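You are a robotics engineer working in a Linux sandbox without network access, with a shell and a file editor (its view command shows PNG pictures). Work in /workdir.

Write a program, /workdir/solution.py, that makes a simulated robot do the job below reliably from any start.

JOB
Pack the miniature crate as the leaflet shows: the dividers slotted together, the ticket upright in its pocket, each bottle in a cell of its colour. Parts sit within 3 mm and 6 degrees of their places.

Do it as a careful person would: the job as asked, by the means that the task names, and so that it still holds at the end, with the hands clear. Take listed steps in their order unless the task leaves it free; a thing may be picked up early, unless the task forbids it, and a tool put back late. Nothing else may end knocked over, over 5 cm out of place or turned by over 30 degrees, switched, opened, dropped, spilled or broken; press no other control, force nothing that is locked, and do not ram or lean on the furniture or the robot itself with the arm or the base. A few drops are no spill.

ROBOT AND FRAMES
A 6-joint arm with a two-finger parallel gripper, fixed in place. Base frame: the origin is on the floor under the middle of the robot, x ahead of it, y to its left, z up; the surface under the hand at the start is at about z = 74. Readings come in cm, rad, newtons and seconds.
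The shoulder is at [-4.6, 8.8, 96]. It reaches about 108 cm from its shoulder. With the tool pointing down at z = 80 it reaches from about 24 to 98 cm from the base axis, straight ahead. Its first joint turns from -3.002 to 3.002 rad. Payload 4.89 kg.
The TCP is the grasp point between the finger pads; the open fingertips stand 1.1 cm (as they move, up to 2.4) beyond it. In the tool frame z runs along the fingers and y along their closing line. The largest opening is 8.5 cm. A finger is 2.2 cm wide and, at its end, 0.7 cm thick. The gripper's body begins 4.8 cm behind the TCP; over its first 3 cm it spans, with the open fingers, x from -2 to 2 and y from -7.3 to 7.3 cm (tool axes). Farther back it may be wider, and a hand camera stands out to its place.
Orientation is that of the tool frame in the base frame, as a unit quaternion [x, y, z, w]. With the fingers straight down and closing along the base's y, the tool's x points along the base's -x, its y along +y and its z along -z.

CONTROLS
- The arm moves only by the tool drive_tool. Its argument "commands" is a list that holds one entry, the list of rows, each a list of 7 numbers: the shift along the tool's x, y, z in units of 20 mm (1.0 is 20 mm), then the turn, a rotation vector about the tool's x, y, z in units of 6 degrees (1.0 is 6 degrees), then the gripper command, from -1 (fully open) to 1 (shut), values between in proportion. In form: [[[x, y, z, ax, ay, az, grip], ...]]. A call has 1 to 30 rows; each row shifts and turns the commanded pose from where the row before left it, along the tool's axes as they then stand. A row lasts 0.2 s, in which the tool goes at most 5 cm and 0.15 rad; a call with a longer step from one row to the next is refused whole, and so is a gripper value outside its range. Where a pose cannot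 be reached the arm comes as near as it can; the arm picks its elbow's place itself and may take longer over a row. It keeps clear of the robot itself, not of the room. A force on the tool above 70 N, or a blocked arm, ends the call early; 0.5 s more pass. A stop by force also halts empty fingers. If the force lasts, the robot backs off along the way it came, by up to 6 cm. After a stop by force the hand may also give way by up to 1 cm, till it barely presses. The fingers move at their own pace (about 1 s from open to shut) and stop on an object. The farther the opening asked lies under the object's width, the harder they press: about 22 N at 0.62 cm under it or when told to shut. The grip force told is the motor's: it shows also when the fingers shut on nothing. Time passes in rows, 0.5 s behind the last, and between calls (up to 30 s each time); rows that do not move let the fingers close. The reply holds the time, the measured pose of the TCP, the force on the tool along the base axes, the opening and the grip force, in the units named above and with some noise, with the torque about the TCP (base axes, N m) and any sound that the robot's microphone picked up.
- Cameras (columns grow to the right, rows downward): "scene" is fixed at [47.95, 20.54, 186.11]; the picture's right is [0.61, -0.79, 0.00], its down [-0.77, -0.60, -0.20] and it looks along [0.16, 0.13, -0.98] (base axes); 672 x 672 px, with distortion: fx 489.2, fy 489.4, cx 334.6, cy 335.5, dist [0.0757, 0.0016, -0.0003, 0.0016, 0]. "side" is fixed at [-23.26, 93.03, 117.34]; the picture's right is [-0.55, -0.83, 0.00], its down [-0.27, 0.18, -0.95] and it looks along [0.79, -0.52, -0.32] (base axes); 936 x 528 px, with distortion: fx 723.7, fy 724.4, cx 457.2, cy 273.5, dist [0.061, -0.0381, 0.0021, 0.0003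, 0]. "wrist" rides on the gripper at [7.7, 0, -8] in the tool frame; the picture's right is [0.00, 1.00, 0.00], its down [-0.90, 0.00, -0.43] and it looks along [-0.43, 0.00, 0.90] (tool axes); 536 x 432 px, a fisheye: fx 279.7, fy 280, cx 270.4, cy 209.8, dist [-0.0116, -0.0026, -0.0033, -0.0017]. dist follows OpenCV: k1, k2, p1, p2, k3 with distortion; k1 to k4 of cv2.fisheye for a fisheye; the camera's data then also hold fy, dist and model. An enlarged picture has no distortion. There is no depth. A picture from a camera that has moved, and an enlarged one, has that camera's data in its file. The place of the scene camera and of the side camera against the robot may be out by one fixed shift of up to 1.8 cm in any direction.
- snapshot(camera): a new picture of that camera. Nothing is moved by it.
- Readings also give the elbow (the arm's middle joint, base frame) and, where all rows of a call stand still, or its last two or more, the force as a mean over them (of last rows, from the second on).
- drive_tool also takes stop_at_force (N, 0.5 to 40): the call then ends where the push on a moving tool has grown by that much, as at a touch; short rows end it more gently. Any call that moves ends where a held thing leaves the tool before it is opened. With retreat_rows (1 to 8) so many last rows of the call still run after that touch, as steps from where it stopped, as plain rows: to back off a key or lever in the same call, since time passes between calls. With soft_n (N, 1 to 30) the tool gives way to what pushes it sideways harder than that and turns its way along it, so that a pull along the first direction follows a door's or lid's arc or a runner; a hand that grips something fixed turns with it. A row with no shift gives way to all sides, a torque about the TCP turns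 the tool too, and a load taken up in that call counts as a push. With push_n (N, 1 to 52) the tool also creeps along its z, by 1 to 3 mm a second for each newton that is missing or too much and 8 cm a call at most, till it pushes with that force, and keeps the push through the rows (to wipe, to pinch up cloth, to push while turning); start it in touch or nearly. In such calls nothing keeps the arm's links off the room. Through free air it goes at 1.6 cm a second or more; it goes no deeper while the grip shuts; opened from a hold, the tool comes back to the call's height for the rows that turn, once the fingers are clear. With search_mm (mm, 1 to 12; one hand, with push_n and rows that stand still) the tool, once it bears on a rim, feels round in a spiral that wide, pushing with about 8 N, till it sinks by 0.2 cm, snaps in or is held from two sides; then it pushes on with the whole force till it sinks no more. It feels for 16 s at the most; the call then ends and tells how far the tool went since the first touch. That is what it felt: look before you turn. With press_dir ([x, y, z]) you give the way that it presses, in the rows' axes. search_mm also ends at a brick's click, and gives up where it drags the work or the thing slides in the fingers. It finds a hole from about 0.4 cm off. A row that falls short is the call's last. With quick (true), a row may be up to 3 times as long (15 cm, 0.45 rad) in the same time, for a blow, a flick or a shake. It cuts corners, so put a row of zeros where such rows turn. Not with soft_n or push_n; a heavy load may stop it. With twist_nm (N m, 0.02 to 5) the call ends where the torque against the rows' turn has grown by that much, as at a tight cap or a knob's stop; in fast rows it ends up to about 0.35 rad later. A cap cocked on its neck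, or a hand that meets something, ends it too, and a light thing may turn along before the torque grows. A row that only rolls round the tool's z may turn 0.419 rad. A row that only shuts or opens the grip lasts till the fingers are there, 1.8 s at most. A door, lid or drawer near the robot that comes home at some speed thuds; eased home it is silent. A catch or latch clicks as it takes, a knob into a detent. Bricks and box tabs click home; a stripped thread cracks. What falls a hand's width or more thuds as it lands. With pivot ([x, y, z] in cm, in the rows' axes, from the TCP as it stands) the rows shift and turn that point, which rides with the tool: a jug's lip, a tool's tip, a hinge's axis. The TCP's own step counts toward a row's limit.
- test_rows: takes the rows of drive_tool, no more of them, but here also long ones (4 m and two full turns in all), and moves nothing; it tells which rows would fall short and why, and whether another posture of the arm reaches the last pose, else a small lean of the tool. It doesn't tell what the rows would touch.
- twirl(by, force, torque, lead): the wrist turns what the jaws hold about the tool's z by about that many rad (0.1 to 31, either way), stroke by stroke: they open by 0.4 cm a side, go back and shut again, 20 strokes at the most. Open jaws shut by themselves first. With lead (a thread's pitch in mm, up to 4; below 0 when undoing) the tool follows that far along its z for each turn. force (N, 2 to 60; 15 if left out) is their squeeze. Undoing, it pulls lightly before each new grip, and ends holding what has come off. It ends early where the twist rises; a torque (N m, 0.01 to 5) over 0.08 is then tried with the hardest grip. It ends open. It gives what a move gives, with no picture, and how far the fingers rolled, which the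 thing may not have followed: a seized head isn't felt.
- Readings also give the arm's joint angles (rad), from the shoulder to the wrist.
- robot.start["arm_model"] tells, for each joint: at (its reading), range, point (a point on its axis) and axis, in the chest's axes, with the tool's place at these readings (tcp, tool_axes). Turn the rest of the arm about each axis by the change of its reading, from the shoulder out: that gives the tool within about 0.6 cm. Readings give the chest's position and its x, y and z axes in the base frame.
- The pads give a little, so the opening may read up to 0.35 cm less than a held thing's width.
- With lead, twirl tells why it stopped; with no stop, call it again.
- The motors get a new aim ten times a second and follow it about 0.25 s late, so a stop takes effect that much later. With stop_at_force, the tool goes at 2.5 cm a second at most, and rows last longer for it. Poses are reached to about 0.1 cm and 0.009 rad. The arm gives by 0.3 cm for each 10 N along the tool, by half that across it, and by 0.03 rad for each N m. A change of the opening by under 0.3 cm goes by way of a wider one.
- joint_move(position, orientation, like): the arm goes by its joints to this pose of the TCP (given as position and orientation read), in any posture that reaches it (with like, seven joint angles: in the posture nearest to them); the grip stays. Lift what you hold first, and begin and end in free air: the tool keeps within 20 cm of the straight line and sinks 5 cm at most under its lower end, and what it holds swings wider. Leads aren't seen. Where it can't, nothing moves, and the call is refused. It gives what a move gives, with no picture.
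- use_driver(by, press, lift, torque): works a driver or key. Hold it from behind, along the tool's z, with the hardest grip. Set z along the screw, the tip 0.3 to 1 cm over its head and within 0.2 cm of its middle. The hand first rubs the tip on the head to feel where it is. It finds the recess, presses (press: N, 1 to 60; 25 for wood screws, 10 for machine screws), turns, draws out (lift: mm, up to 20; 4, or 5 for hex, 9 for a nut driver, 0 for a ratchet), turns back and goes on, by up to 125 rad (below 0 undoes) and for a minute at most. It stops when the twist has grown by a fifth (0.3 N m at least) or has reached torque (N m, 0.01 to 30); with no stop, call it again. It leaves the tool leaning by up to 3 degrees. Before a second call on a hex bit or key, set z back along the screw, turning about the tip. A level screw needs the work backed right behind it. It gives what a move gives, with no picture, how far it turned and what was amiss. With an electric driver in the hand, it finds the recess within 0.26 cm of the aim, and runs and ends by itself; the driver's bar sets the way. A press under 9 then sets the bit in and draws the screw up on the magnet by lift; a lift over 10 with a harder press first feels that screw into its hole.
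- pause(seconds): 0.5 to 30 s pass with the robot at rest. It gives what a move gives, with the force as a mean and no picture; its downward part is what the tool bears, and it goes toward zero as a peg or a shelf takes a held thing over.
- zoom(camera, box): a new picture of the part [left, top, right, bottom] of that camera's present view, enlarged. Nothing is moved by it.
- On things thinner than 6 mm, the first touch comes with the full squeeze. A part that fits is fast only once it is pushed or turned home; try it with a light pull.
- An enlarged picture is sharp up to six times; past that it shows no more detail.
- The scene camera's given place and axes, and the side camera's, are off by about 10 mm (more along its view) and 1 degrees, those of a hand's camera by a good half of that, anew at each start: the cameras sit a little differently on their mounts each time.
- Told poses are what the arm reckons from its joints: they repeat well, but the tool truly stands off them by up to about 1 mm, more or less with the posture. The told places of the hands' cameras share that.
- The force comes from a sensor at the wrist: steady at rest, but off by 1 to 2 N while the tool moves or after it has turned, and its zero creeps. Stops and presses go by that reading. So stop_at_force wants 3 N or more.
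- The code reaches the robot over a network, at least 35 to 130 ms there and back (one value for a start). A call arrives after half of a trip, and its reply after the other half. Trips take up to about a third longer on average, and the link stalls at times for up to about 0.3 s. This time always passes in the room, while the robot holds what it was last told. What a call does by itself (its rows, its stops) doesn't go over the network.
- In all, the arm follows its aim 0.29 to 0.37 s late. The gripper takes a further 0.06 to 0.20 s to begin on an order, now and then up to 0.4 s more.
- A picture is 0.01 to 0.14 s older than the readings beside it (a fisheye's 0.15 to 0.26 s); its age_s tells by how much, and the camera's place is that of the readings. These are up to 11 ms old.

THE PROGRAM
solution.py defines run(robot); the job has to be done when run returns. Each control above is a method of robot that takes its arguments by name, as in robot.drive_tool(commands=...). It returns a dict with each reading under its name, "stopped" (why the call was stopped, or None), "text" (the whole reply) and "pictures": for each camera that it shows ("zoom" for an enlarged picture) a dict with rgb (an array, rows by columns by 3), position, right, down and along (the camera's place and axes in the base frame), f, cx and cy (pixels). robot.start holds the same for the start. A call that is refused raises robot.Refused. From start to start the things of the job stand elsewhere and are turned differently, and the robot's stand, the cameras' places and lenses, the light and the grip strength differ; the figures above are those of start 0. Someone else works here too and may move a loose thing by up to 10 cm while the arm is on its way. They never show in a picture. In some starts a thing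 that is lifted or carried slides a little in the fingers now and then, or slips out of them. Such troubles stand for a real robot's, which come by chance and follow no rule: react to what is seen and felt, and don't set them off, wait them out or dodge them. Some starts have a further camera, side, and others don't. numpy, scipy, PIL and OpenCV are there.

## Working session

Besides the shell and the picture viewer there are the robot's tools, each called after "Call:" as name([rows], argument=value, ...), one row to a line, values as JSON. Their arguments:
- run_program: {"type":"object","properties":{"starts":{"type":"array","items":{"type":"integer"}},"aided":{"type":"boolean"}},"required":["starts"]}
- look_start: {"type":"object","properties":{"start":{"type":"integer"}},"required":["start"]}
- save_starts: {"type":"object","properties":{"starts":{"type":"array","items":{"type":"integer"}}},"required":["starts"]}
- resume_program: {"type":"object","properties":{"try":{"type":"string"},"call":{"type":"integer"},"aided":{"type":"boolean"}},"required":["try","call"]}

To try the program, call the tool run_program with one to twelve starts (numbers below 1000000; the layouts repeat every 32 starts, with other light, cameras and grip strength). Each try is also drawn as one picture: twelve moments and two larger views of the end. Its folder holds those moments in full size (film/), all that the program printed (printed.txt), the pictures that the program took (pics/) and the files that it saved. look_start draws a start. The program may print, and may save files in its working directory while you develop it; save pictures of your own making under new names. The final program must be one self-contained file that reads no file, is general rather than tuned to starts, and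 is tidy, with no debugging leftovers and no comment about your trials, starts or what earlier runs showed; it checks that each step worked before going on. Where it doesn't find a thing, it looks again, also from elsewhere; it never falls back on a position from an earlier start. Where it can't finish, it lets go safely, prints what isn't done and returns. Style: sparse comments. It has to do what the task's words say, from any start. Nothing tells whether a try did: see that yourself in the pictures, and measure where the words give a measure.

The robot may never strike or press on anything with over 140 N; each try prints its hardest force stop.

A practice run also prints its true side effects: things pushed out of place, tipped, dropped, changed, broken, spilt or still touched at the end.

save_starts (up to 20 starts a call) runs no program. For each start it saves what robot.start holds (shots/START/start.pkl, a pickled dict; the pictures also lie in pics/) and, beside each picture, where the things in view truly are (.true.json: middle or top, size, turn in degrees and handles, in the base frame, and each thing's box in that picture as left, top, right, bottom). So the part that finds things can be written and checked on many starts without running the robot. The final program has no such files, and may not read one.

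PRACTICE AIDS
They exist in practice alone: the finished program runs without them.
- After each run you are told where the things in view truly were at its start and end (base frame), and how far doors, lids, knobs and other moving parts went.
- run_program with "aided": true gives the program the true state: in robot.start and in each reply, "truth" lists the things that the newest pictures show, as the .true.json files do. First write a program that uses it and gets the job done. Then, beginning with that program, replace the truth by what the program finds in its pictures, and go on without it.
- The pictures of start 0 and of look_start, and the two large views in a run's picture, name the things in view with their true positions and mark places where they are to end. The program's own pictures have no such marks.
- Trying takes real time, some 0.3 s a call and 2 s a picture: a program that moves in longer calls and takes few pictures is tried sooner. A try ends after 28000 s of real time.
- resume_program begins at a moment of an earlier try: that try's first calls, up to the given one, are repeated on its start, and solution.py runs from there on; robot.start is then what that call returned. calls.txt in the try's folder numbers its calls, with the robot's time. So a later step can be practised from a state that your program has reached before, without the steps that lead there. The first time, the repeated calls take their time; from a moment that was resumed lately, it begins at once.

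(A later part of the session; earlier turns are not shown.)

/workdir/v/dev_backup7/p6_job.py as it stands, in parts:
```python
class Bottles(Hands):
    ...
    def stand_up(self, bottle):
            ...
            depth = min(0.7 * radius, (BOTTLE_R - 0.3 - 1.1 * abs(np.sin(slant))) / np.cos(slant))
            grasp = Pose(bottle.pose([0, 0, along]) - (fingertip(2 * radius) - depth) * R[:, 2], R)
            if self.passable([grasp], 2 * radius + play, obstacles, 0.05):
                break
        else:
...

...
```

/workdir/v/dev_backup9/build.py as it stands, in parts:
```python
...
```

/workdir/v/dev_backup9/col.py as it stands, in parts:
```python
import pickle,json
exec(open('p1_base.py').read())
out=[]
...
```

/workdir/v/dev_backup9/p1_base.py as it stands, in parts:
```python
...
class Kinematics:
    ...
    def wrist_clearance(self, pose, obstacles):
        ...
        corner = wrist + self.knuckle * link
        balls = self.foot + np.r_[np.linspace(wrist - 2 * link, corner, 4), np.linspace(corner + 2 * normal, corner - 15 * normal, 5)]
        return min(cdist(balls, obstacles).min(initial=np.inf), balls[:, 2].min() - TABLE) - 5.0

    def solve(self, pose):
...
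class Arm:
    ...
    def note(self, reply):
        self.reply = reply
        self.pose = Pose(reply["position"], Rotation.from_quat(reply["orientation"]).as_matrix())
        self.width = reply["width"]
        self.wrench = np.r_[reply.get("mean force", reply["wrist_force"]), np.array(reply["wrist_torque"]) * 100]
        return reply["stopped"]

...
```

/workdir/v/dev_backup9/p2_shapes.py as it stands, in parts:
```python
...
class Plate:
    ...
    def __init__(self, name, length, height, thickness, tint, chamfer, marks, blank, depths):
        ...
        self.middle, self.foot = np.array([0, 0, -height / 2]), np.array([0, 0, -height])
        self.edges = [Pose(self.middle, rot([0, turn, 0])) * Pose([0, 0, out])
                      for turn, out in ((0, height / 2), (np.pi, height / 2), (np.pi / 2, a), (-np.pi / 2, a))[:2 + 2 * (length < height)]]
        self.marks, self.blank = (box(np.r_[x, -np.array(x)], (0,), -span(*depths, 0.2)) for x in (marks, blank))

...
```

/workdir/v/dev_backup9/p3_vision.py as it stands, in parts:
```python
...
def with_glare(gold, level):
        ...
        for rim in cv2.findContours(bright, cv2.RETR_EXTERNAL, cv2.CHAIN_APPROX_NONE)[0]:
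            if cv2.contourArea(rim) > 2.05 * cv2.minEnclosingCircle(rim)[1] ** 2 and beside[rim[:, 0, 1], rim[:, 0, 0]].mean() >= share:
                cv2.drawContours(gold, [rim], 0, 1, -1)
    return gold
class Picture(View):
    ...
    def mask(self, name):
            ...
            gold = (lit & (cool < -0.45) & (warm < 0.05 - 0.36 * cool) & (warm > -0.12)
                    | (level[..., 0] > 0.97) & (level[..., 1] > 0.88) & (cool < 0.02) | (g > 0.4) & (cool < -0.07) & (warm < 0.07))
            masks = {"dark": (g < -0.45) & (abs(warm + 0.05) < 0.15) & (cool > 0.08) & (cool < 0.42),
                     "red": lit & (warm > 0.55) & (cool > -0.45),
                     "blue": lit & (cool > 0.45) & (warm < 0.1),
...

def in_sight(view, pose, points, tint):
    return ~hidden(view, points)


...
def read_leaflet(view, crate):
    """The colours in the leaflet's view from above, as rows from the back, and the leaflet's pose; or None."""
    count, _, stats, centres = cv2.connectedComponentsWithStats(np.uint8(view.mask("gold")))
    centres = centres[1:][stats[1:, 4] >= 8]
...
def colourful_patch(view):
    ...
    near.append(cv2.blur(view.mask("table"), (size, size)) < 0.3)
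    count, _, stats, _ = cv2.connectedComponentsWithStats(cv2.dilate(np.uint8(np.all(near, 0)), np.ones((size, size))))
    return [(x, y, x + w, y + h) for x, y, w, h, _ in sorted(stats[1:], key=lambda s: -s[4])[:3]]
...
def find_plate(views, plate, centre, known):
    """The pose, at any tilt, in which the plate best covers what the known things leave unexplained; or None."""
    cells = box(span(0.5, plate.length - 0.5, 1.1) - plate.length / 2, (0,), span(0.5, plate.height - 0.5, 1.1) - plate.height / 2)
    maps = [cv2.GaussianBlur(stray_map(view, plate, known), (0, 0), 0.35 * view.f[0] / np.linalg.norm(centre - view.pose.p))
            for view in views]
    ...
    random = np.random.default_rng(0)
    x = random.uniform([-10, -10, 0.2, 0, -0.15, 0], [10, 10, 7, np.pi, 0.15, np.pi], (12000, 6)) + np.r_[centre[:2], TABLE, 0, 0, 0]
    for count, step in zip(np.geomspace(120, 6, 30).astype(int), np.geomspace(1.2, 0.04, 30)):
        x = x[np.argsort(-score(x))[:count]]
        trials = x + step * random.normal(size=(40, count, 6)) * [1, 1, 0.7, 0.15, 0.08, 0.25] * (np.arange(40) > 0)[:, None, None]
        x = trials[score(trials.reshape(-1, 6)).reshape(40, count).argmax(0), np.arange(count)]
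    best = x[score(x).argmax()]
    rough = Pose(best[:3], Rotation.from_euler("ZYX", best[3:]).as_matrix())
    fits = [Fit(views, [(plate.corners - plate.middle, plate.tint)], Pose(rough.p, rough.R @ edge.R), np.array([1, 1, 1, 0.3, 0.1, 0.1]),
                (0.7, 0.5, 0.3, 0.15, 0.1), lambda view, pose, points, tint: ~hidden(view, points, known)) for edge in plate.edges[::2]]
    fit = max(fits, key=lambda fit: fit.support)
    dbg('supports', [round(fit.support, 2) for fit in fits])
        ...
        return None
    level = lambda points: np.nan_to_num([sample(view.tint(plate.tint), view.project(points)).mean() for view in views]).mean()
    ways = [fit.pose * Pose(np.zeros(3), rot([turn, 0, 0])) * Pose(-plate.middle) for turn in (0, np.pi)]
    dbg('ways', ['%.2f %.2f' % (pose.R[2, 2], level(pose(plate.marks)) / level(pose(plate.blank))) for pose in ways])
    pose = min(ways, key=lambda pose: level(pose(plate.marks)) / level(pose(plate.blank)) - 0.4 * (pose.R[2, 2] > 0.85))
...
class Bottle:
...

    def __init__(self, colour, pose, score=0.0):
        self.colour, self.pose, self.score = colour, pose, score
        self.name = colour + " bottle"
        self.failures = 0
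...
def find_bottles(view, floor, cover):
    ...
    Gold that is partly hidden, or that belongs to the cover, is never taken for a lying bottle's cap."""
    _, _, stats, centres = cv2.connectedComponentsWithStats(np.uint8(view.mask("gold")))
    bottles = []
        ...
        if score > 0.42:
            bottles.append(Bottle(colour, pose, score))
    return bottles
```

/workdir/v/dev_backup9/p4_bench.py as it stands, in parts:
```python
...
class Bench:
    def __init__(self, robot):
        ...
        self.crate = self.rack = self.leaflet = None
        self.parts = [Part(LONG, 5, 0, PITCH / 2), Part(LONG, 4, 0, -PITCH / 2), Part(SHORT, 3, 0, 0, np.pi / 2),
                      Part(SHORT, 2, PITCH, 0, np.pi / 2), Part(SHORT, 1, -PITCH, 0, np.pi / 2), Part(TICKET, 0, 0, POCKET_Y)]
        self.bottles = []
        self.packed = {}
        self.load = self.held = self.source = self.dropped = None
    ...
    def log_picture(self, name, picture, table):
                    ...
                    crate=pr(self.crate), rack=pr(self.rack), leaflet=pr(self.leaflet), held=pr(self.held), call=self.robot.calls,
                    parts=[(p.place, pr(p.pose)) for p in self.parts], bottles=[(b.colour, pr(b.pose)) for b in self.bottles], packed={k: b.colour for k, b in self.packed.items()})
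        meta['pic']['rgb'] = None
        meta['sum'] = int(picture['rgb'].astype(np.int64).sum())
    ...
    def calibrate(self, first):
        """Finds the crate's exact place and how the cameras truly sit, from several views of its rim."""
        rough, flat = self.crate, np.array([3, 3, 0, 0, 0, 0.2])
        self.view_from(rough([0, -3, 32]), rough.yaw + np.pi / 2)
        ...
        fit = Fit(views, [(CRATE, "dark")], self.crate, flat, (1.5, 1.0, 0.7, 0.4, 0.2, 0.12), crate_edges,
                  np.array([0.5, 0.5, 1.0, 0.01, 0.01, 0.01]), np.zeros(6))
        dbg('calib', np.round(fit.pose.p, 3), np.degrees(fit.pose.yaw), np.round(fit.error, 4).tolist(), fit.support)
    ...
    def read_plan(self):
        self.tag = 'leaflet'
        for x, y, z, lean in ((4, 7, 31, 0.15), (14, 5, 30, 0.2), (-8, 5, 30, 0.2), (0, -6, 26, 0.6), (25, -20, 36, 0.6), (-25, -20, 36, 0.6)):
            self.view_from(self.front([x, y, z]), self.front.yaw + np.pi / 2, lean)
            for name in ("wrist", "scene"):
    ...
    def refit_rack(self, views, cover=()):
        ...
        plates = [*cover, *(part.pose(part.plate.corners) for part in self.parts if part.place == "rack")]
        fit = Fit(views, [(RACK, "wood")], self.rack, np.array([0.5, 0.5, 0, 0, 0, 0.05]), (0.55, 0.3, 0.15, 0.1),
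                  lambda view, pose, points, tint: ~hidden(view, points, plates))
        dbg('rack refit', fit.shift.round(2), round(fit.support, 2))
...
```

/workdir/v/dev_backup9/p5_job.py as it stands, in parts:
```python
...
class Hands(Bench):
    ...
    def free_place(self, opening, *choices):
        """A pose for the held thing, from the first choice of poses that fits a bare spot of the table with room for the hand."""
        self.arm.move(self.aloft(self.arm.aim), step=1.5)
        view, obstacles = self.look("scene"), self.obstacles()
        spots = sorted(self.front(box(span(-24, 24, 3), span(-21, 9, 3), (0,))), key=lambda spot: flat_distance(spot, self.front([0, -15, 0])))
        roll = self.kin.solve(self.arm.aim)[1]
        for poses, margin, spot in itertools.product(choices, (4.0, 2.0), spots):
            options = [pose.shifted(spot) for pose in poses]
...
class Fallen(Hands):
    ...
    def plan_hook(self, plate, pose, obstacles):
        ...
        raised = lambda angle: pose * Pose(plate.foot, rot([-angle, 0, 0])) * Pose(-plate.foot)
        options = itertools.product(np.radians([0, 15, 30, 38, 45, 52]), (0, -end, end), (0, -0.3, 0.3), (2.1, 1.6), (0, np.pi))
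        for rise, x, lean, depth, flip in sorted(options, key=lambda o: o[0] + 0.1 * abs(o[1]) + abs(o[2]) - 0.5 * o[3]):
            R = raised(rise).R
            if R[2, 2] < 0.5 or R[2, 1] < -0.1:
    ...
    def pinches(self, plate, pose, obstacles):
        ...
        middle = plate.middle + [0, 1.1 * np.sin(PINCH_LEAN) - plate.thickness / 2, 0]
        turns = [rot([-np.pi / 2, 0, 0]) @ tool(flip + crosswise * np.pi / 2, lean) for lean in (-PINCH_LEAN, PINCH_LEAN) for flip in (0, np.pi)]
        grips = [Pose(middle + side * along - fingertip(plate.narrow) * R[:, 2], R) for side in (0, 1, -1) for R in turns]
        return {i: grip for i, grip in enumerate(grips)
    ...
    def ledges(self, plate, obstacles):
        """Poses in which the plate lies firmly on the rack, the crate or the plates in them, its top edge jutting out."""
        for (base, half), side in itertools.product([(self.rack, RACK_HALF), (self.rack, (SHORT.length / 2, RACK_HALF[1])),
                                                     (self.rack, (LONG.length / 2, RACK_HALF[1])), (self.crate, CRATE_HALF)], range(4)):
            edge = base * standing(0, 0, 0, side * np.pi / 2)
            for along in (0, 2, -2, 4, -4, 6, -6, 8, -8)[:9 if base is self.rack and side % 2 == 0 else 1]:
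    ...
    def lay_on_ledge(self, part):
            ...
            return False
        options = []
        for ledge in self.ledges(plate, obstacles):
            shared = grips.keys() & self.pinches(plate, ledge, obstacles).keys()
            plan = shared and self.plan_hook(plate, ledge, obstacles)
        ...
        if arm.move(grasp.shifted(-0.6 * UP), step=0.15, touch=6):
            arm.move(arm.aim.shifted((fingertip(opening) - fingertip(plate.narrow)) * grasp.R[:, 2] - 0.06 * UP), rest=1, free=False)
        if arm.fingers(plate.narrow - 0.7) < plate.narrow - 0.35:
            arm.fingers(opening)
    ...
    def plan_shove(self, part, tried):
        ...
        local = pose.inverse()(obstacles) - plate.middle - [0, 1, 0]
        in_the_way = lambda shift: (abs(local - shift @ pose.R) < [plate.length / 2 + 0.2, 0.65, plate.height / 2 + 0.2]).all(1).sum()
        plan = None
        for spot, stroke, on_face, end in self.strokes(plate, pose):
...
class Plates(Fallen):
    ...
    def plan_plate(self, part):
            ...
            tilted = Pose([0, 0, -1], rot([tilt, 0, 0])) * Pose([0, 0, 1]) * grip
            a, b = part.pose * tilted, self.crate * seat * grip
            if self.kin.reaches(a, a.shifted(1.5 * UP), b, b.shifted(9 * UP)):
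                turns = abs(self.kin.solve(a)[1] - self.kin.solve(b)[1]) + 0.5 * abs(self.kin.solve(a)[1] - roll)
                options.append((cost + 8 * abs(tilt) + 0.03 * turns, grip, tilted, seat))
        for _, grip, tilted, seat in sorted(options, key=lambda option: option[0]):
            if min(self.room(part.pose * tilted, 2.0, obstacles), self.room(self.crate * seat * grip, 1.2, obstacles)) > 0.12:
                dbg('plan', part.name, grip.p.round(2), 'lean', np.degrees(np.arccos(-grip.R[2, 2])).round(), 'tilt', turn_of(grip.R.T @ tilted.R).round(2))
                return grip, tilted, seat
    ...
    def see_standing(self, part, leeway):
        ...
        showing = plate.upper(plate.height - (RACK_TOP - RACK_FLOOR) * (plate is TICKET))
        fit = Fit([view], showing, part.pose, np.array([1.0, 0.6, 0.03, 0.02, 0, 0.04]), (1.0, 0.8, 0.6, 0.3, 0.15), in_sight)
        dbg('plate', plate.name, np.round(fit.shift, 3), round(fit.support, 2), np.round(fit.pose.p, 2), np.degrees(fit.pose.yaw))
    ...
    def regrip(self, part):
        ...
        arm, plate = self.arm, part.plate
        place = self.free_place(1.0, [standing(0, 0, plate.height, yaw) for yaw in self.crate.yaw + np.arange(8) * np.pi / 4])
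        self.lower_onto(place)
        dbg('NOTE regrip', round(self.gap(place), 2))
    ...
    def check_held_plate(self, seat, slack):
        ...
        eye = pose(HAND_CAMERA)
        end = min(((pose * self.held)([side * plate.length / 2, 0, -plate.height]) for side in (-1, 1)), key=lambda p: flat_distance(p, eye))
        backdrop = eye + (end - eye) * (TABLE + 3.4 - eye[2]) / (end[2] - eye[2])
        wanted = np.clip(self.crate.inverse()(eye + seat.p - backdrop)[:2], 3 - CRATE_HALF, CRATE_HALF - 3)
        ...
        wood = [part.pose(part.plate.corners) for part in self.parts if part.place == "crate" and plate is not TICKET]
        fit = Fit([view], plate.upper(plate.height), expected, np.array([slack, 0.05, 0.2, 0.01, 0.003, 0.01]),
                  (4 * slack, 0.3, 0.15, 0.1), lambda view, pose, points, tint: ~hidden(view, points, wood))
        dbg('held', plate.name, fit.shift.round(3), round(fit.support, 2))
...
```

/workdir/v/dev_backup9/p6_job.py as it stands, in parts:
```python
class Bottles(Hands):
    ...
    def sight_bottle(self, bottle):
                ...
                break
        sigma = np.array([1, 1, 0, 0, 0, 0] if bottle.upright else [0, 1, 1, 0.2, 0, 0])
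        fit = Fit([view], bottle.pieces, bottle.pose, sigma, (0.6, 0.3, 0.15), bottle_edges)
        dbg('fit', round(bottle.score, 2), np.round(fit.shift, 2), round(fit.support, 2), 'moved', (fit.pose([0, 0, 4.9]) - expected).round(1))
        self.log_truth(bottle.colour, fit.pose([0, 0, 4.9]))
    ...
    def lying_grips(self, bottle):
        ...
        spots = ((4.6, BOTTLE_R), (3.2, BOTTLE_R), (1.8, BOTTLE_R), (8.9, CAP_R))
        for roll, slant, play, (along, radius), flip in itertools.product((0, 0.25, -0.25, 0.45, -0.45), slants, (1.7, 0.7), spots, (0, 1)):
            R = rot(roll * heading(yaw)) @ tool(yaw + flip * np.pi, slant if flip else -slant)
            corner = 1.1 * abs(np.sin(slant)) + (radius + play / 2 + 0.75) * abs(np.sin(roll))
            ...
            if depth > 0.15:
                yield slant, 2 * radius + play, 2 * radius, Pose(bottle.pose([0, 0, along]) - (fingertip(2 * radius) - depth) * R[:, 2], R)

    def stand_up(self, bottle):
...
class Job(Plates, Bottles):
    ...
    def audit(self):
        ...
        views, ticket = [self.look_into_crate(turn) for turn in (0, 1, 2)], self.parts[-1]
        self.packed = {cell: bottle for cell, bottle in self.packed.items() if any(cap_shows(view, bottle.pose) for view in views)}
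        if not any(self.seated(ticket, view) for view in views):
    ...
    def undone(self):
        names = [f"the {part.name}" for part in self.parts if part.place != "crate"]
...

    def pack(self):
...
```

```bash
cd /workdir/dev; cp /workdir/solution.py /workdir/v/final_before_tidy.py; python3 - <<'EOF'
from ed import *
sub('p1_base.py',[
("""        balls = self.foot + np.r_[np.linspace(wrist - 2 * link, corner, 4), np.linspace(corner + 2 * normal, corner - 15 * normal, 5)]
""","""        balls = self.foot + np.r_[np.linspace(wrist - 2 * link, corner, 4),
                                  np.linspace(corner + 2 * normal, corner - 15 * normal, 5)]
"""),
("        self.reply = reply\n","        #D\n        self.reply = reply\n        #E\n"),
])
sub('p2_shapes.py',[
("""        self.edges = [Pose(self.middle, rot([0, turn, 0])) * Pose([0, 0, out])
                      for turn, out in ((0, height / 2), (np.pi, height / 2), (np.pi / 2, a), (-np.pi / 2, a))[:2 + 2 * (length < height)]]
""","""        edges = [(0, height / 2), (np.pi, height / 2)] + ([(np.pi / 2, a), (-np.pi / 2, a)] if length < height else [])
        self.edges = [Pose(self.middle, rot([0, turn, 0])) * Pose([0, 0, out]) for turn, out in edges]
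"""),
])
sub('p3_vision.py',[
("""            if cv2.contourArea(rim) > 2.05 * cv2.minEnclosingCircle(rim)[1] ** 2 and beside[rim[:, 0, 1], rim[:, 0, 0]].mean() >= share:
""","""            is_round = cv2.contourArea(rim) > 2.05 * cv2.minEnclosingCircle(rim)[1] ** 2
            if is_round and beside[rim[:, 0, 1], rim[:, 0, 0]].mean() >= share:
"""),
("""(cool < 0.02) | (g > 0.4) & (cool < -0.07) & (warm < 0.07))
""","""(cool < 0.02)
                    | (g > 0.4) & (cool < -0.07) & (warm < 0.07))
"""),
("""    cells = box(span(0.5, plate.length - 0.5, 1.1) - plate.length / 2, (0,), span(0.5, plate.height - 0.5, 1.1) - plate.height / 2)
""","""    along, across = (span(0.5, side - 0.5, 1.1) - side / 2 for side in (plate.length, plate.height))
    cells = box(along, (0,), across)
"""),
("""    x = random.uniform([-10, -10, 0.2, 0, -0.15, 0], [10, 10, 7, np.pi, 0.15, np.pi], (12000, 6)) + np.r_[centre[:2], TABLE, 0, 0, 0]
""","""    x = random.uniform([-10, -10, 0.2, 0, -0.15, 0], [10, 10, 7, np.pi, 0.15, np.pi], (12000, 6))
    x[:, :3] += at_height(centre, TABLE)
"""),
("""        trials = x + step * random.normal(size=(40, count, 6)) * [1, 1, 0.7, 0.15, 0.08, 0.25] * (np.arange(40) > 0)[:, None, None]
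""","""        trials = x + step * random.normal(size=(40, count, 6)) * [1, 1, 0.7, 0.15, 0.08, 0.25]
        trials[0] = x
"""),
("""    fits = [Fit(views, [(plate.corners - plate.middle, plate.tint)], Pose(rough.p, rough.R @ edge.R), np.array([1, 1, 1, 0.3, 0.1, 0.1]),
                (0.7, 0.5, 0.3, 0.15, 0.1), lambda view, pose, points, tint: ~hidden(view, points, known)) for edge in plate.edges[::2]]
""","""    fits = [Fit(views, [(plate.corners - plate.middle, plate.tint)], Pose(rough.p, rough.R @ edge.R),
                (1, 1, 1, 0.3, 0.1, 0.1), (0.7, 0.5, 0.3, 0.15, 0.1), in_sight(known)) for edge in plate.edges[::2]]
"""),
("""    level = lambda points: np.nan_to_num([sample(view.tint(plate.tint), view.project(points)).mean() for view in views]).mean()
""","""    level = lambda points: np.nan_to_num([sample(view.tint(plate.tint), view.project(points)).mean()
                                          for view in views]).mean()
"""),
("""def in_sight(view, pose, points, tint):
    return ~hidden(view, points)
""","""def in_sight(cover=()):
    \"\"\"Makes a fit leave out what the hand or the given pieces hide.\"\"\"
    return lambda view, pose, points, tint: ~hidden(view, points, cover)
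"""),
("    count, _, stats, centres = cv2.connectedComponentsWithStats(np.uint8(view.mask(\"gold\")))","    _, _, stats, centres = cv2.connectedComponentsWithStats(np.uint8(view.mask(\"gold\")))"),
("    count, _, stats, _ = cv2.connectedComponentsWithStats(cv2.dilate(np.uint8(np.all(near, 0)), np.ones((size, size))))","    stats = cv2.connectedComponentsWithStats(cv2.dilate(np.uint8(np.all(near, 0)), np.ones((size, size))))[2]"),
("""    def __init__(self, colour, pose, score=0.0):
        self.colour, self.pose, self.score = colour, pose, score
""","""    def __init__(self, colour, pose):
        self.colour, self.pose = colour, pose
"""),
("bottles.append(Bottle(colour, pose, score))","bottles.append(Bottle(colour, pose))"),
])
sub('p4_bench.py',[
("""        self.parts = [Part(LONG, 5, 0, PITCH / 2), Part(LONG, 4, 0, -PITCH / 2), Part(SHORT, 3, 0, 0, np.pi / 2),
                      Part(SHORT, 2, PITCH, 0, np.pi / 2), Part(SHORT, 1, -PITCH, 0, np.pi / 2), Part(TICKET, 0, 0, POCKET_Y)]
""","""        self.parts = [Part(LONG, 5, 0, PITCH / 2), Part(LONG, 4, 0, -PITCH / 2),
                      Part(SHORT, 3, 0, 0, np.pi / 2), Part(SHORT, 2, PITCH, 0, np.pi / 2),
                      Part(SHORT, 1, -PITCH, 0, np.pi / 2), Part(TICKET, 0, 0, POCKET_Y)]
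"""),
("""(0, -6, 26, 0.6), (25, -20, 36, 0.6), (-25, -20, 36, 0.6)):""","""(0, -6, 26, 0.6),
                              (25, -20, 36, 0.6), (-25, -20, 36, 0.6)):"""),
("""np.array([0.5, 0.5, 0, 0, 0, 0.05]), (0.55, 0.3, 0.15, 0.1),
                  lambda view, pose, points, tint: ~hidden(view, points, plates))""","""(0.5, 0.5, 0, 0, 0, 0.05), (0.55, 0.3, 0.15, 0.1),
                  in_sight(plates))"""),
])
sub('p5_job.py',[
('''"""A pose for the held thing, from the first choice of poses that fits a bare spot of the table with room for the hand."""''','''"""A pose for the held thing on a bare spot with room for the hand, from the first choice that has one."""'''),
("""        spots = sorted(self.front(box(span(-24, 24, 3), span(-21, 9, 3), (0,))), key=lambda spot: flat_distance(spot, self.front([0, -15, 0])))
""","""        spots = sorted(self.front(box(span(-24, 24, 3), span(-21, 9, 3), (0,))),
                       key=lambda spot: flat_distance(spot, self.front([0, -15, 0])))
"""),
("""        options = itertools.product(np.radians([0, 15, 30, 38, 45, 52]), (0, -end, end), (0, -0.3, 0.3), (2.1, 1.6), (0, np.pi))
        for rise, x, lean, depth, flip in sorted(options, key=lambda o: o[0] + 0.1 * abs(o[1]) + abs(o[2]) - 0.5 * o[3]):
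""","""        rises = np.radians([0, 15, 30, 38, 45, 52])
        options = itertools.product(rises, (0, -end, end), (0, -0.3, 0.3), (2.1, 1.6), (0, np.pi))
        cost = lambda rise, x, lean, depth, _: rise + 0.1 * abs(x) + abs(lean) - 0.5 * depth
        for rise, x, lean, depth, flip in sorted(options, key=lambda option: cost(*option)):
"""),
("""tool(flip + crosswise * np.pi / 2, lean) for lean in""","""tool(flip + crosswise * np.pi / 2, lean)
                 for lean in"""),
("""        for (base, half), side in itertools.product([(self.rack, RACK_HALF), (self.rack, (SHORT.length / 2, RACK_HALF[1])),
                                                     (self.rack, (LONG.length / 2, RACK_HALF[1])), (self.crate, CRATE_HALF)], range(4)):
""","""        bases = [(self.rack, (x, RACK_HALF[1])) for x in (RACK_HALF[0], SHORT.length / 2, LONG.length / 2)]
        for (base, half), side in itertools.product(bases + [(self.crate, CRATE_HALF)], range(4)):
"""),
("""            arm.move(arm.aim.shifted((fingertip(opening) - fingertip(plate.narrow)) * grasp.R[:, 2] - 0.06 * UP), rest=1, free=False)
""","""            back = (fingertip(opening) - fingertip(plate.narrow)) * grasp.R[:, 2]
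            arm.move(arm.aim.shifted(back - 0.06 * UP), rest=1, free=False)
"""),
("""        in_the_way = lambda shift: (abs(local - shift @ pose.R) < [plate.length / 2 + 0.2, 0.65, plate.height / 2 + 0.2]).all(1).sum()
""","""        bulk = [plate.length / 2 + 0.2, 0.65, plate.height / 2 + 0.2]
        in_the_way = lambda shift: (abs(local - shift @ pose.R) < bulk).all(1).sum()
"""),
("""        options = []
        for (cost, grip), seat, tilt in itertools.product(self.plate_grips(part.plate), seats, (0, 0.07, -0.07, 0.14, -0.14, 0.24, -0.24)):
""","""        options, tilts = [], (0, 0.07, -0.07, 0.14, -0.14, 0.24, -0.24)
        for (cost, grip), seat, tilt in itertools.product(self.plate_grips(part.plate), seats, tilts):
"""),
("""            if min(self.room(part.pose * tilted, 2.0, obstacles), self.room(self.crate * seat * grip, 1.2, obstacles)) > 0.12:
""","""            a, b = part.pose * tilted, self.crate * seat * grip
            if min(self.room(a, 2.0, obstacles), self.room(b, 1.2, obstacles)) > 0.12:
"""),
("np.array([1.0, 0.6, 0.03, 0.02, 0, 0.04]), (1.0, 0.8, 0.6, 0.3, 0.15), in_sight)","(1.0, 0.6, 0.03, 0.02, 0, 0.04), (1.0, 0.8, 0.6, 0.3, 0.15), in_sight())"),
("""        place = self.free_place(1.0, [standing(0, 0, plate.height, yaw) for yaw in self.crate.yaw + np.arange(8) * np.pi / 4])
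""","""        yaws = self.crate.yaw + np.arange(8) * np.pi / 4
        place = self.free_place(1.0, [standing(0, 0, plate.height, yaw) for yaw in yaws])
"""),
("""        end = min(((pose * self.held)([side * plate.length / 2, 0, -plate.height]) for side in (-1, 1)), key=lambda p: flat_distance(p, eye))
""","""        ends = (pose * self.held)(box((-plate.length / 2, plate.length / 2), (0,), (-plate.height,)))
        end = min(ends, key=lambda p: flat_distance(p, eye))
"""),
("""np.array([slack, 0.05, 0.2, 0.01, 0.003, 0.01]),
                  (4 * slack, 0.3, 0.15, 0.1), lambda view, pose, points, tint: ~hidden(view, points, wood))""","""(slack, 0.05, 0.2, 0.01, 0.003, 0.01),
                  (4 * slack, 0.3, 0.15, 0.1), in_sight(wood))"""),
])
sub('p6_job.py',[
("""        for roll, slant, play, (along, radius), flip in itertools.product((0, 0.25, -0.25, 0.45, -0.45), slants, (1.7, 0.7), spots, (0, 1)):
""","""        rolls = (0, 0.25, -0.25, 0.45, -0.45)
        for roll, slant, play, (along, radius), flip in itertools.product(rolls, slants, (1.7, 0.7), spots, (0, 1)):
"""),
("""                yield slant, 2 * radius + play, 2 * radius, Pose(bottle.pose([0, 0, along]) - (fingertip(2 * radius) - depth) * R[:, 2], R)
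""","""                grasp = Pose(bottle.pose([0, 0, along]) - (fingertip(2 * radius) - depth) * R[:, 2], R)
                yield slant, 2 * radius + play, 2 * radius, grasp
"""),
("""self.packed.items() if any(cap_shows(view, bottle.pose) for view in views)}""","""self.packed.items()
                       if any(cap_shows(view, bottle.pose) for view in views)}"""),
("""        return names + [f"the bottle in row {cell // 4 + 1}, place {cell % 4 + 1}" for cell in range(12) if cell not in self.packed]
""","""        empty = [cell for cell in range(len(CELLS)) if cell not in self.packed]
        return names + [f"the bottle in row {cell // 4 + 1}, place {cell % 4 + 1}" for cell in empty]
"""),
("dbg('fit', round(bottle.score, 2), ","dbg('fit', "),
])
EOF
python3 build.py final; awk 'length($0)>120 {print NR": "$0}' /workdir/solution.py; grep -n "Fit(" /workdir/solution.py
```

```text
1823 lines
373: CRATE_SKIN = np.r_[fence(*CRATE_HALF, (1.5, 3, 3.8, 4.6, RIM)), fence(*CRATE_HALF - WALL, (3.5, RIM)), POCKET_LIP, BRACKETS]
385: BOTTLE_SKIN = lathe([(z, BOTTLE_R) for z in span(0, 6, 1)] + [(6.7, 1.3)] + [(z, CAP_R) for z in span(7.4, BOTTLE_H)], 16)
649:     clear = np.where(abs(x) > CRATE_HALF[0] - 0.01, CRATE_HALF[0] - eye[0] * np.sign(x), CRATE_HALF[1] - eye[1] * np.sign(y))
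758:     maps = [cv2.GaussianBlur(stray_map(view, plate, known), (0, 0), 0.35 * view.f[0] / np.linalg.norm(centre - view.pose.p))
951:         """Up and across, round the robot's body and the leaflet if need be, to the goal or to carrying height above it."""
959:         wide = [inwards(pose, min(0, radius(pose) - least - 3)) for pose in (line[len(line) // 3], line[2 * len(line) // 3])]
974:         poses = [self.kin.eased(Pose(eye - tool(yaw, lean) @ HAND_CAMERA, tool(yaw, lean))) for yaw in np.atleast_1d(yaws)]
1242:                 part.pose = flat_pose(plate, pose(plate.middle), bearing(pose.R[:, 2])) if pose.R[2, 1] > 0.9993 else pose
1303:         grips = [Pose(middle + side * along - fingertip(plate.narrow) * R[:, 2], R) for side in (0, 1, -1) for R in turns]
1308:         """Poses in which the plate lies firmly on the rack, the crate or the plates in them, its top edge jutting out."""
1396:                 if self.plan_hook(plate, end, obstacles) if end.R[2, 2] > STEEP else self.pinches(plate, end, obstacles):
1454:         stands = fit.support > 0.55 and cdist(fit.pose(plate.corners), part.pose(plate.corners)).diagonal().max() < leeway
1704:             fit = Fit(views, bottle.pieces, on_top[0], np.array([1, 1, 1, 0.2, 0.2, 0]), (0.8, 0.5, 0.3, 0.15), bottle_edges)
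781:    fits = [Fit(views, [(plate.corners - plate.middle, plate.tint)], Pose(rough.p, rough.R @ edge.R),
1011:        self.crate = Fit([view], [(CRATE, "dark")], crate, flat, (1.5, 0.8, 0.5), crate_edges).pose
1017:        fit = Fit(views, [(CRATE, "dark")], self.crate, flat, (1.5, 1.0, 0.7, 0.4, 0.2, 0.12), crate_edges,
1025:            mine = Fit([first], [(CRATE, "dark")], rough, flat, (1.2, 0.8)).pose
1064:        fit = Fit(views, [(RACK, "wood")], self.rack, (0.5, 0.5, 0, 0, 0, 0.05), (0.55, 0.3, 0.15, 0.1),
1104:        fit = Fit([view], [(CRATE, "dark")], self.crate, np.array([0.2, 0.2, 0, 0, 0, 0.02]), (0.4, 0.2, 0.12), keep)
1453:        fit = Fit([view], showing, part.pose, (1.0, 0.6, 0.03, 0.02, 0, 0.04), (1.0, 0.8, 0.6, 0.3, 0.15), in_sight())
1523:        fit = Fit([view], plate.upper(plate.height), expected, (slack, 0.05, 0.2, 0.01, 0.003, 0.01),
1593:        fit = Fit([view], plate.upper(0.5), seat, np.array([0.1, 0.15, 0.3, 0, 0.04, 0.01]), (0.4, 0.2, 0.1), top_edge)
1668:        fit = Fit([view], bottle.pieces, bottle.pose, sigma, (0.6, 0.3, 0.15), bottle_edges)
1704:            fit = Fit(views, bottle.pieces, on_top[0], np.array([1, 1, 1, 0.2, 0.2, 0]), (0.8, 0.5, 0.3, 0.15), bottle_edges)
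```

```bash
cd /workdir/dev; python3 - <<'EOF'
from ed import *
sub('p2_shapes.py',[
("fence(*CRATE_HALF - WALL, (3.5, RIM)), POCKET_LIP, BRACKETS]","fence(*CRATE_HALF - WALL, (3.5, RIM)),\n                   POCKET_LIP, BRACKETS]"),
("+ [(6.7, 1.3)] + [(z, CAP_R) for z in span(7.4, BOTTLE_H)], 16)","+ [(6.7, 1.3)]\n                    + [(z, CAP_R) for z in span(7.4, BOTTLE_H)], 16)"),
])
sub('p3_vision.py',[
("""    clear = np.where(abs(x) > CRATE_HALF[0] - 0.01, CRATE_HALF[0] - eye[0] * np.sign(x), CRATE_HALF[1] - eye[1] * np.sign(y))
""","""    at_end = abs(x) > CRATE_HALF[0] - 0.01
    clear = np.where(at_end, CRATE_HALF[0] - eye[0] * np.sign(x), CRATE_HALF[1] - eye[1] * np.sign(y))
"""),
("""    maps = [cv2.GaussianBlur(stray_map(view, plate, known), (0, 0), 0.35 * view.f[0] / np.linalg.norm(centre - view.pose.p))
            for view in views]
""","""    blur = lambda view: 0.35 * view.f[0] / np.linalg.norm(centre - view.pose.p)
    maps = [cv2.GaussianBlur(stray_map(view, plate, known), (0, 0), blur(view)) for view in views]
"""),
])
sub('p4_bench.py',[
('''"""Up and across, round the robot's body and the leaflet if need be, to the goal or to carrying height above it."""''','''"""Up and across, round the robot's body and the leaflet, to the goal or to carrying height above it."""'''),
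("""        wide = [inwards(pose, min(0, radius(pose) - least - 3)) for pose in (line[len(line) // 3], line[2 * len(line) // 3])]
""","""        thirds = line[len(line) // 3], line[2 * len(line) // 3]
        wide = [inwards(pose, min(0, radius(pose) - least - 3)) for pose in thirds]
"""),
("""        poses = [self.kin.eased(Pose(eye - tool(yaw, lean) @ HAND_CAMERA, tool(yaw, lean))) for yaw in np.atleast_1d(yaws)]
""","""        poses = [self.kin.eased(Pose(eye, tool(yaw, lean)) * Pose(-HAND_CAMERA)) for yaw in np.atleast_1d(yaws)]
"""),
("np.array([0.2, 0.2, 0, 0, 0, 0.02]), (0.4","(0.2, 0.2, 0, 0, 0, 0.02), (0.4"),
("rough, flat = self.crate, np.array([3, 3, 0, 0, 0, 0.2])","rough, flat = self.crate, (3, 3, 0, 0, 0, 0.2)"),
("np.array([0.5, 0.5, 1.0, 0.01, 0.01, 0.01]), np.zeros(6))","(0.5, 0.5, 1.0, 0.01, 0.01, 0.01), np.zeros(6))"),
])
sub('p5_job.py',[
("""                part.pose = flat_pose(plate, pose(plate.middle), bearing(pose.R[:, 2])) if pose.R[2, 1] > 0.9993 else pose
""","""                level = pose.R[2, 1] > 0.9993
                part.pose = flat_pose(plate, pose(plate.middle), bearing(pose.R[:, 2])) if level else pose
"""),
("""fingertip(plate.narrow) * R[:, 2], R) for side in (0, 1, -1) for R in turns]""","""fingertip(plate.narrow) * R[:, 2], R)
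                 for side in (0, 1, -1) for R in turns]"""),
('''"""Poses in which the plate lies firmly on the rack, the crate or the plates in them, its top edge jutting out."""''','''"""Poses in which the plate lies firmly on the rack, the crate or their plates, its top edge jutting out."""'''),
("""                if self.plan_hook(plate, end, obstacles) if end.R[2, 2] > STEEP else self.pinches(plate, end, obstacles):
""","""                way_to_take = self.plan_hook if end.R[2, 2] > STEEP else self.pinches
                if way_to_take(plate, end, obstacles):
"""),
("""        stands = fit.support > 0.55 and cdist(fit.pose(plate.corners), part.pose(plate.corners)).diagonal().max() < leeway
""","""        moved = np.linalg.norm(fit.pose(plate.corners) - part.pose(plate.corners), axis=1).max()
        stands = fit.support > 0.55 and moved < leeway
"""),
("np.array([0.1, 0.15, 0.3, 0, 0.04, 0.01]), (0.4","(0.1, 0.15, 0.3, 0, 0.04, 0.01), (0.4"),
])
sub('p6_job.py',[
("np.array([1, 1, 1, 0.2, 0.2, 0]), (0.8","(1, 1, 1, 0.2, 0.2, 0), (0.8"),
("sigma = np.array([1, 1, 0, 0, 0, 0] if bottle.upright else [0, 1, 1, 0.2, 0, 0])","sigma = (1, 1, 0, 0, 0, 0) if bottle.upright else (0, 1, 1, 0.2, 0, 0)"),
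])
EOF
python3 build.py final; awk 'length($0)>120 {print NR": "$0}' /workdir/solution.py; diff <(cat /workdir/v/final_before_tidy.py) /workdir/solution.py | grep -c '^[<>]'; cat x_inject.py; cat mkx.py; tail -60 /workdir/solution.py
```

```text
1831 lines
158
SALT = 2
PLATES, BOTTLES = 2, 1
class Job(Job):
    def __init__(self, robot):
        super().__init__(robot)
        self.rng = rng = np.random.default_rng(int(robot.start['position'][0] * 100) % 9973 + 10000 * SALT)
        self.todo = {self.parts[i]: (0 if rng.random() < 0.7 else rng.random(), 0) for i in rng.choice(6, PLATES, replace=False)}
        self.todo.update({int(c): (rng.choice([0, rng.random(), 0.93, 1.0]), rng.choice([0, 0.35, 0.35])) for c in rng.choice(12, BOTTLES, replace=False)})

    def inject(self, key, seat):
        if key in self.todo:
            f, tilt = self.todo.pop(key)
            a, b = self.aloft(self.arm.aim), self.aloft(seat * self.held.inverse())
            if f:
                path = self.arm.path([b], 1.0, a)
                self.travel(path[int(f * (len(path) - 1))])
            else:
                self.arm.move(a, step=3)
            if tilt:
                self.arm.move(self.kin.eased(Pose(self.arm.aim.p, rot(tilt * heading(self.rng.random() * 6.3)) @ self.arm.aim.R)), rest=1)
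            print('INJECT', self.load.name, round(f, 2), tilt, 'call', self.robot.calls)
            dbg('NOTE INJECT', self.load.name, round(f, 2), tilt, 'call', self.robot.calls)
            self.arm.fingers(self.arm.width + 0.8)
            raise Slipped('injected')

    def check_held_plate(self, seat, slack):
        self.inject(self.load, seat)
        return super().check_held_plate(seat, slack)

    def lower_into_cell(self, seat):
        self.inject(len(self.packed), seat)
        return super().lower_into_cell(seat)
import sys,os
files=[f for f in ('p1_base','p2_shapes','p3_vision','p4_bench','p5_job','p6_job') if os.path.exists(f'/workdir/dev/{f}.py')]
src=''.join(open(f'/workdir/dev/{f}.py').read() for f in files)+''.join('\n\n'+open(a).read() for a in sys.argv[1:])
open('/workdir/solution.py','w').write(src); compile(src,'s','exec')
class Job(Plates, Bottles):
    def insist(self, step, *things):
        """Makes attempts at a step until one ends without a mishap."""
        for attempt in range(10):
            try:
                if attempt:
                    self.arm.move(self.aloft(self.arm.aim), step=1.5)
                return step(*things)
            except Mishap as mishap:
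                print(f"Trying again: {mishap}.")
                if isinstance(mishap, Slipped):
                    self.note_drop()
        raise Trouble("too many attempts went wrong")

    def audit(self):
        """Looks the crate over and strikes off what is not in its place any more."""
        views, ticket = [self.look_into_crate(turn) for turn in (0, 1, 2)], self.parts[-1]
        self.packed = {cell: bottle for cell, bottle in self.packed.items()
                       if any(cap_shows(view, bottle.pose) for view in views)}
        if not any(self.seated(ticket, view) for view in views):
            ticket.place = "loose"

    def undone(self):
        names = [f"the {part.name}" for part in self.parts if part.place != "crate"]
        empty = [cell for cell in range(len(CELLS)) if cell not in self.packed]
        return names + [f"the bottle in row {cell // 4 + 1}, place {cell % 4 + 1}" for cell in empty]

    def pack(self):
        self.insist(self.locate_crate)
        plan = self.insist(self.read_plan)
        self.insist(self.locate_rack)
        self.insist(self.survey)
        for _ in range(2):
            for part in self.parts:
                if part.place != "crate":
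                    self.insist(self.fit_plate, part)
            for cell, colour in enumerate(plan):
                if cell not in self.packed:
                    self.insist(self.fill_cell, cell, colour)
            self.insist(self.audit)
            if not self.undone():
                return

    def withdraw(self):
        """Puts down whatever is still held and takes the hand up and away."""
        if self.load:
            self.put_back()
        self.arm.move(self.aloft(self.arm.aim), step=1.5)
        self.arm.opening = FULL_OPEN
        self.travel(self.home)


def run(robot):
    job = Job(robot)
    for step in (job.pack, lambda: job.insist(job.withdraw)):
        try:
            step()
        except Exception as problem:
            print(f"Stopped: {problem}.")
    print(f"Not in place: {', '.join(job.undone())}." if job.undone() else "The crate is packed.")
```

```bash
cd /workdir/dev; sed -i 's/^SALT = 2/SALT = 3/; s/^PLATES, BOTTLES = 2, 1/PLATES, BOTTLES = 2, 2/' x_inject.py; python3 mkx.py x_inject.py
```

```text
(no output)
```

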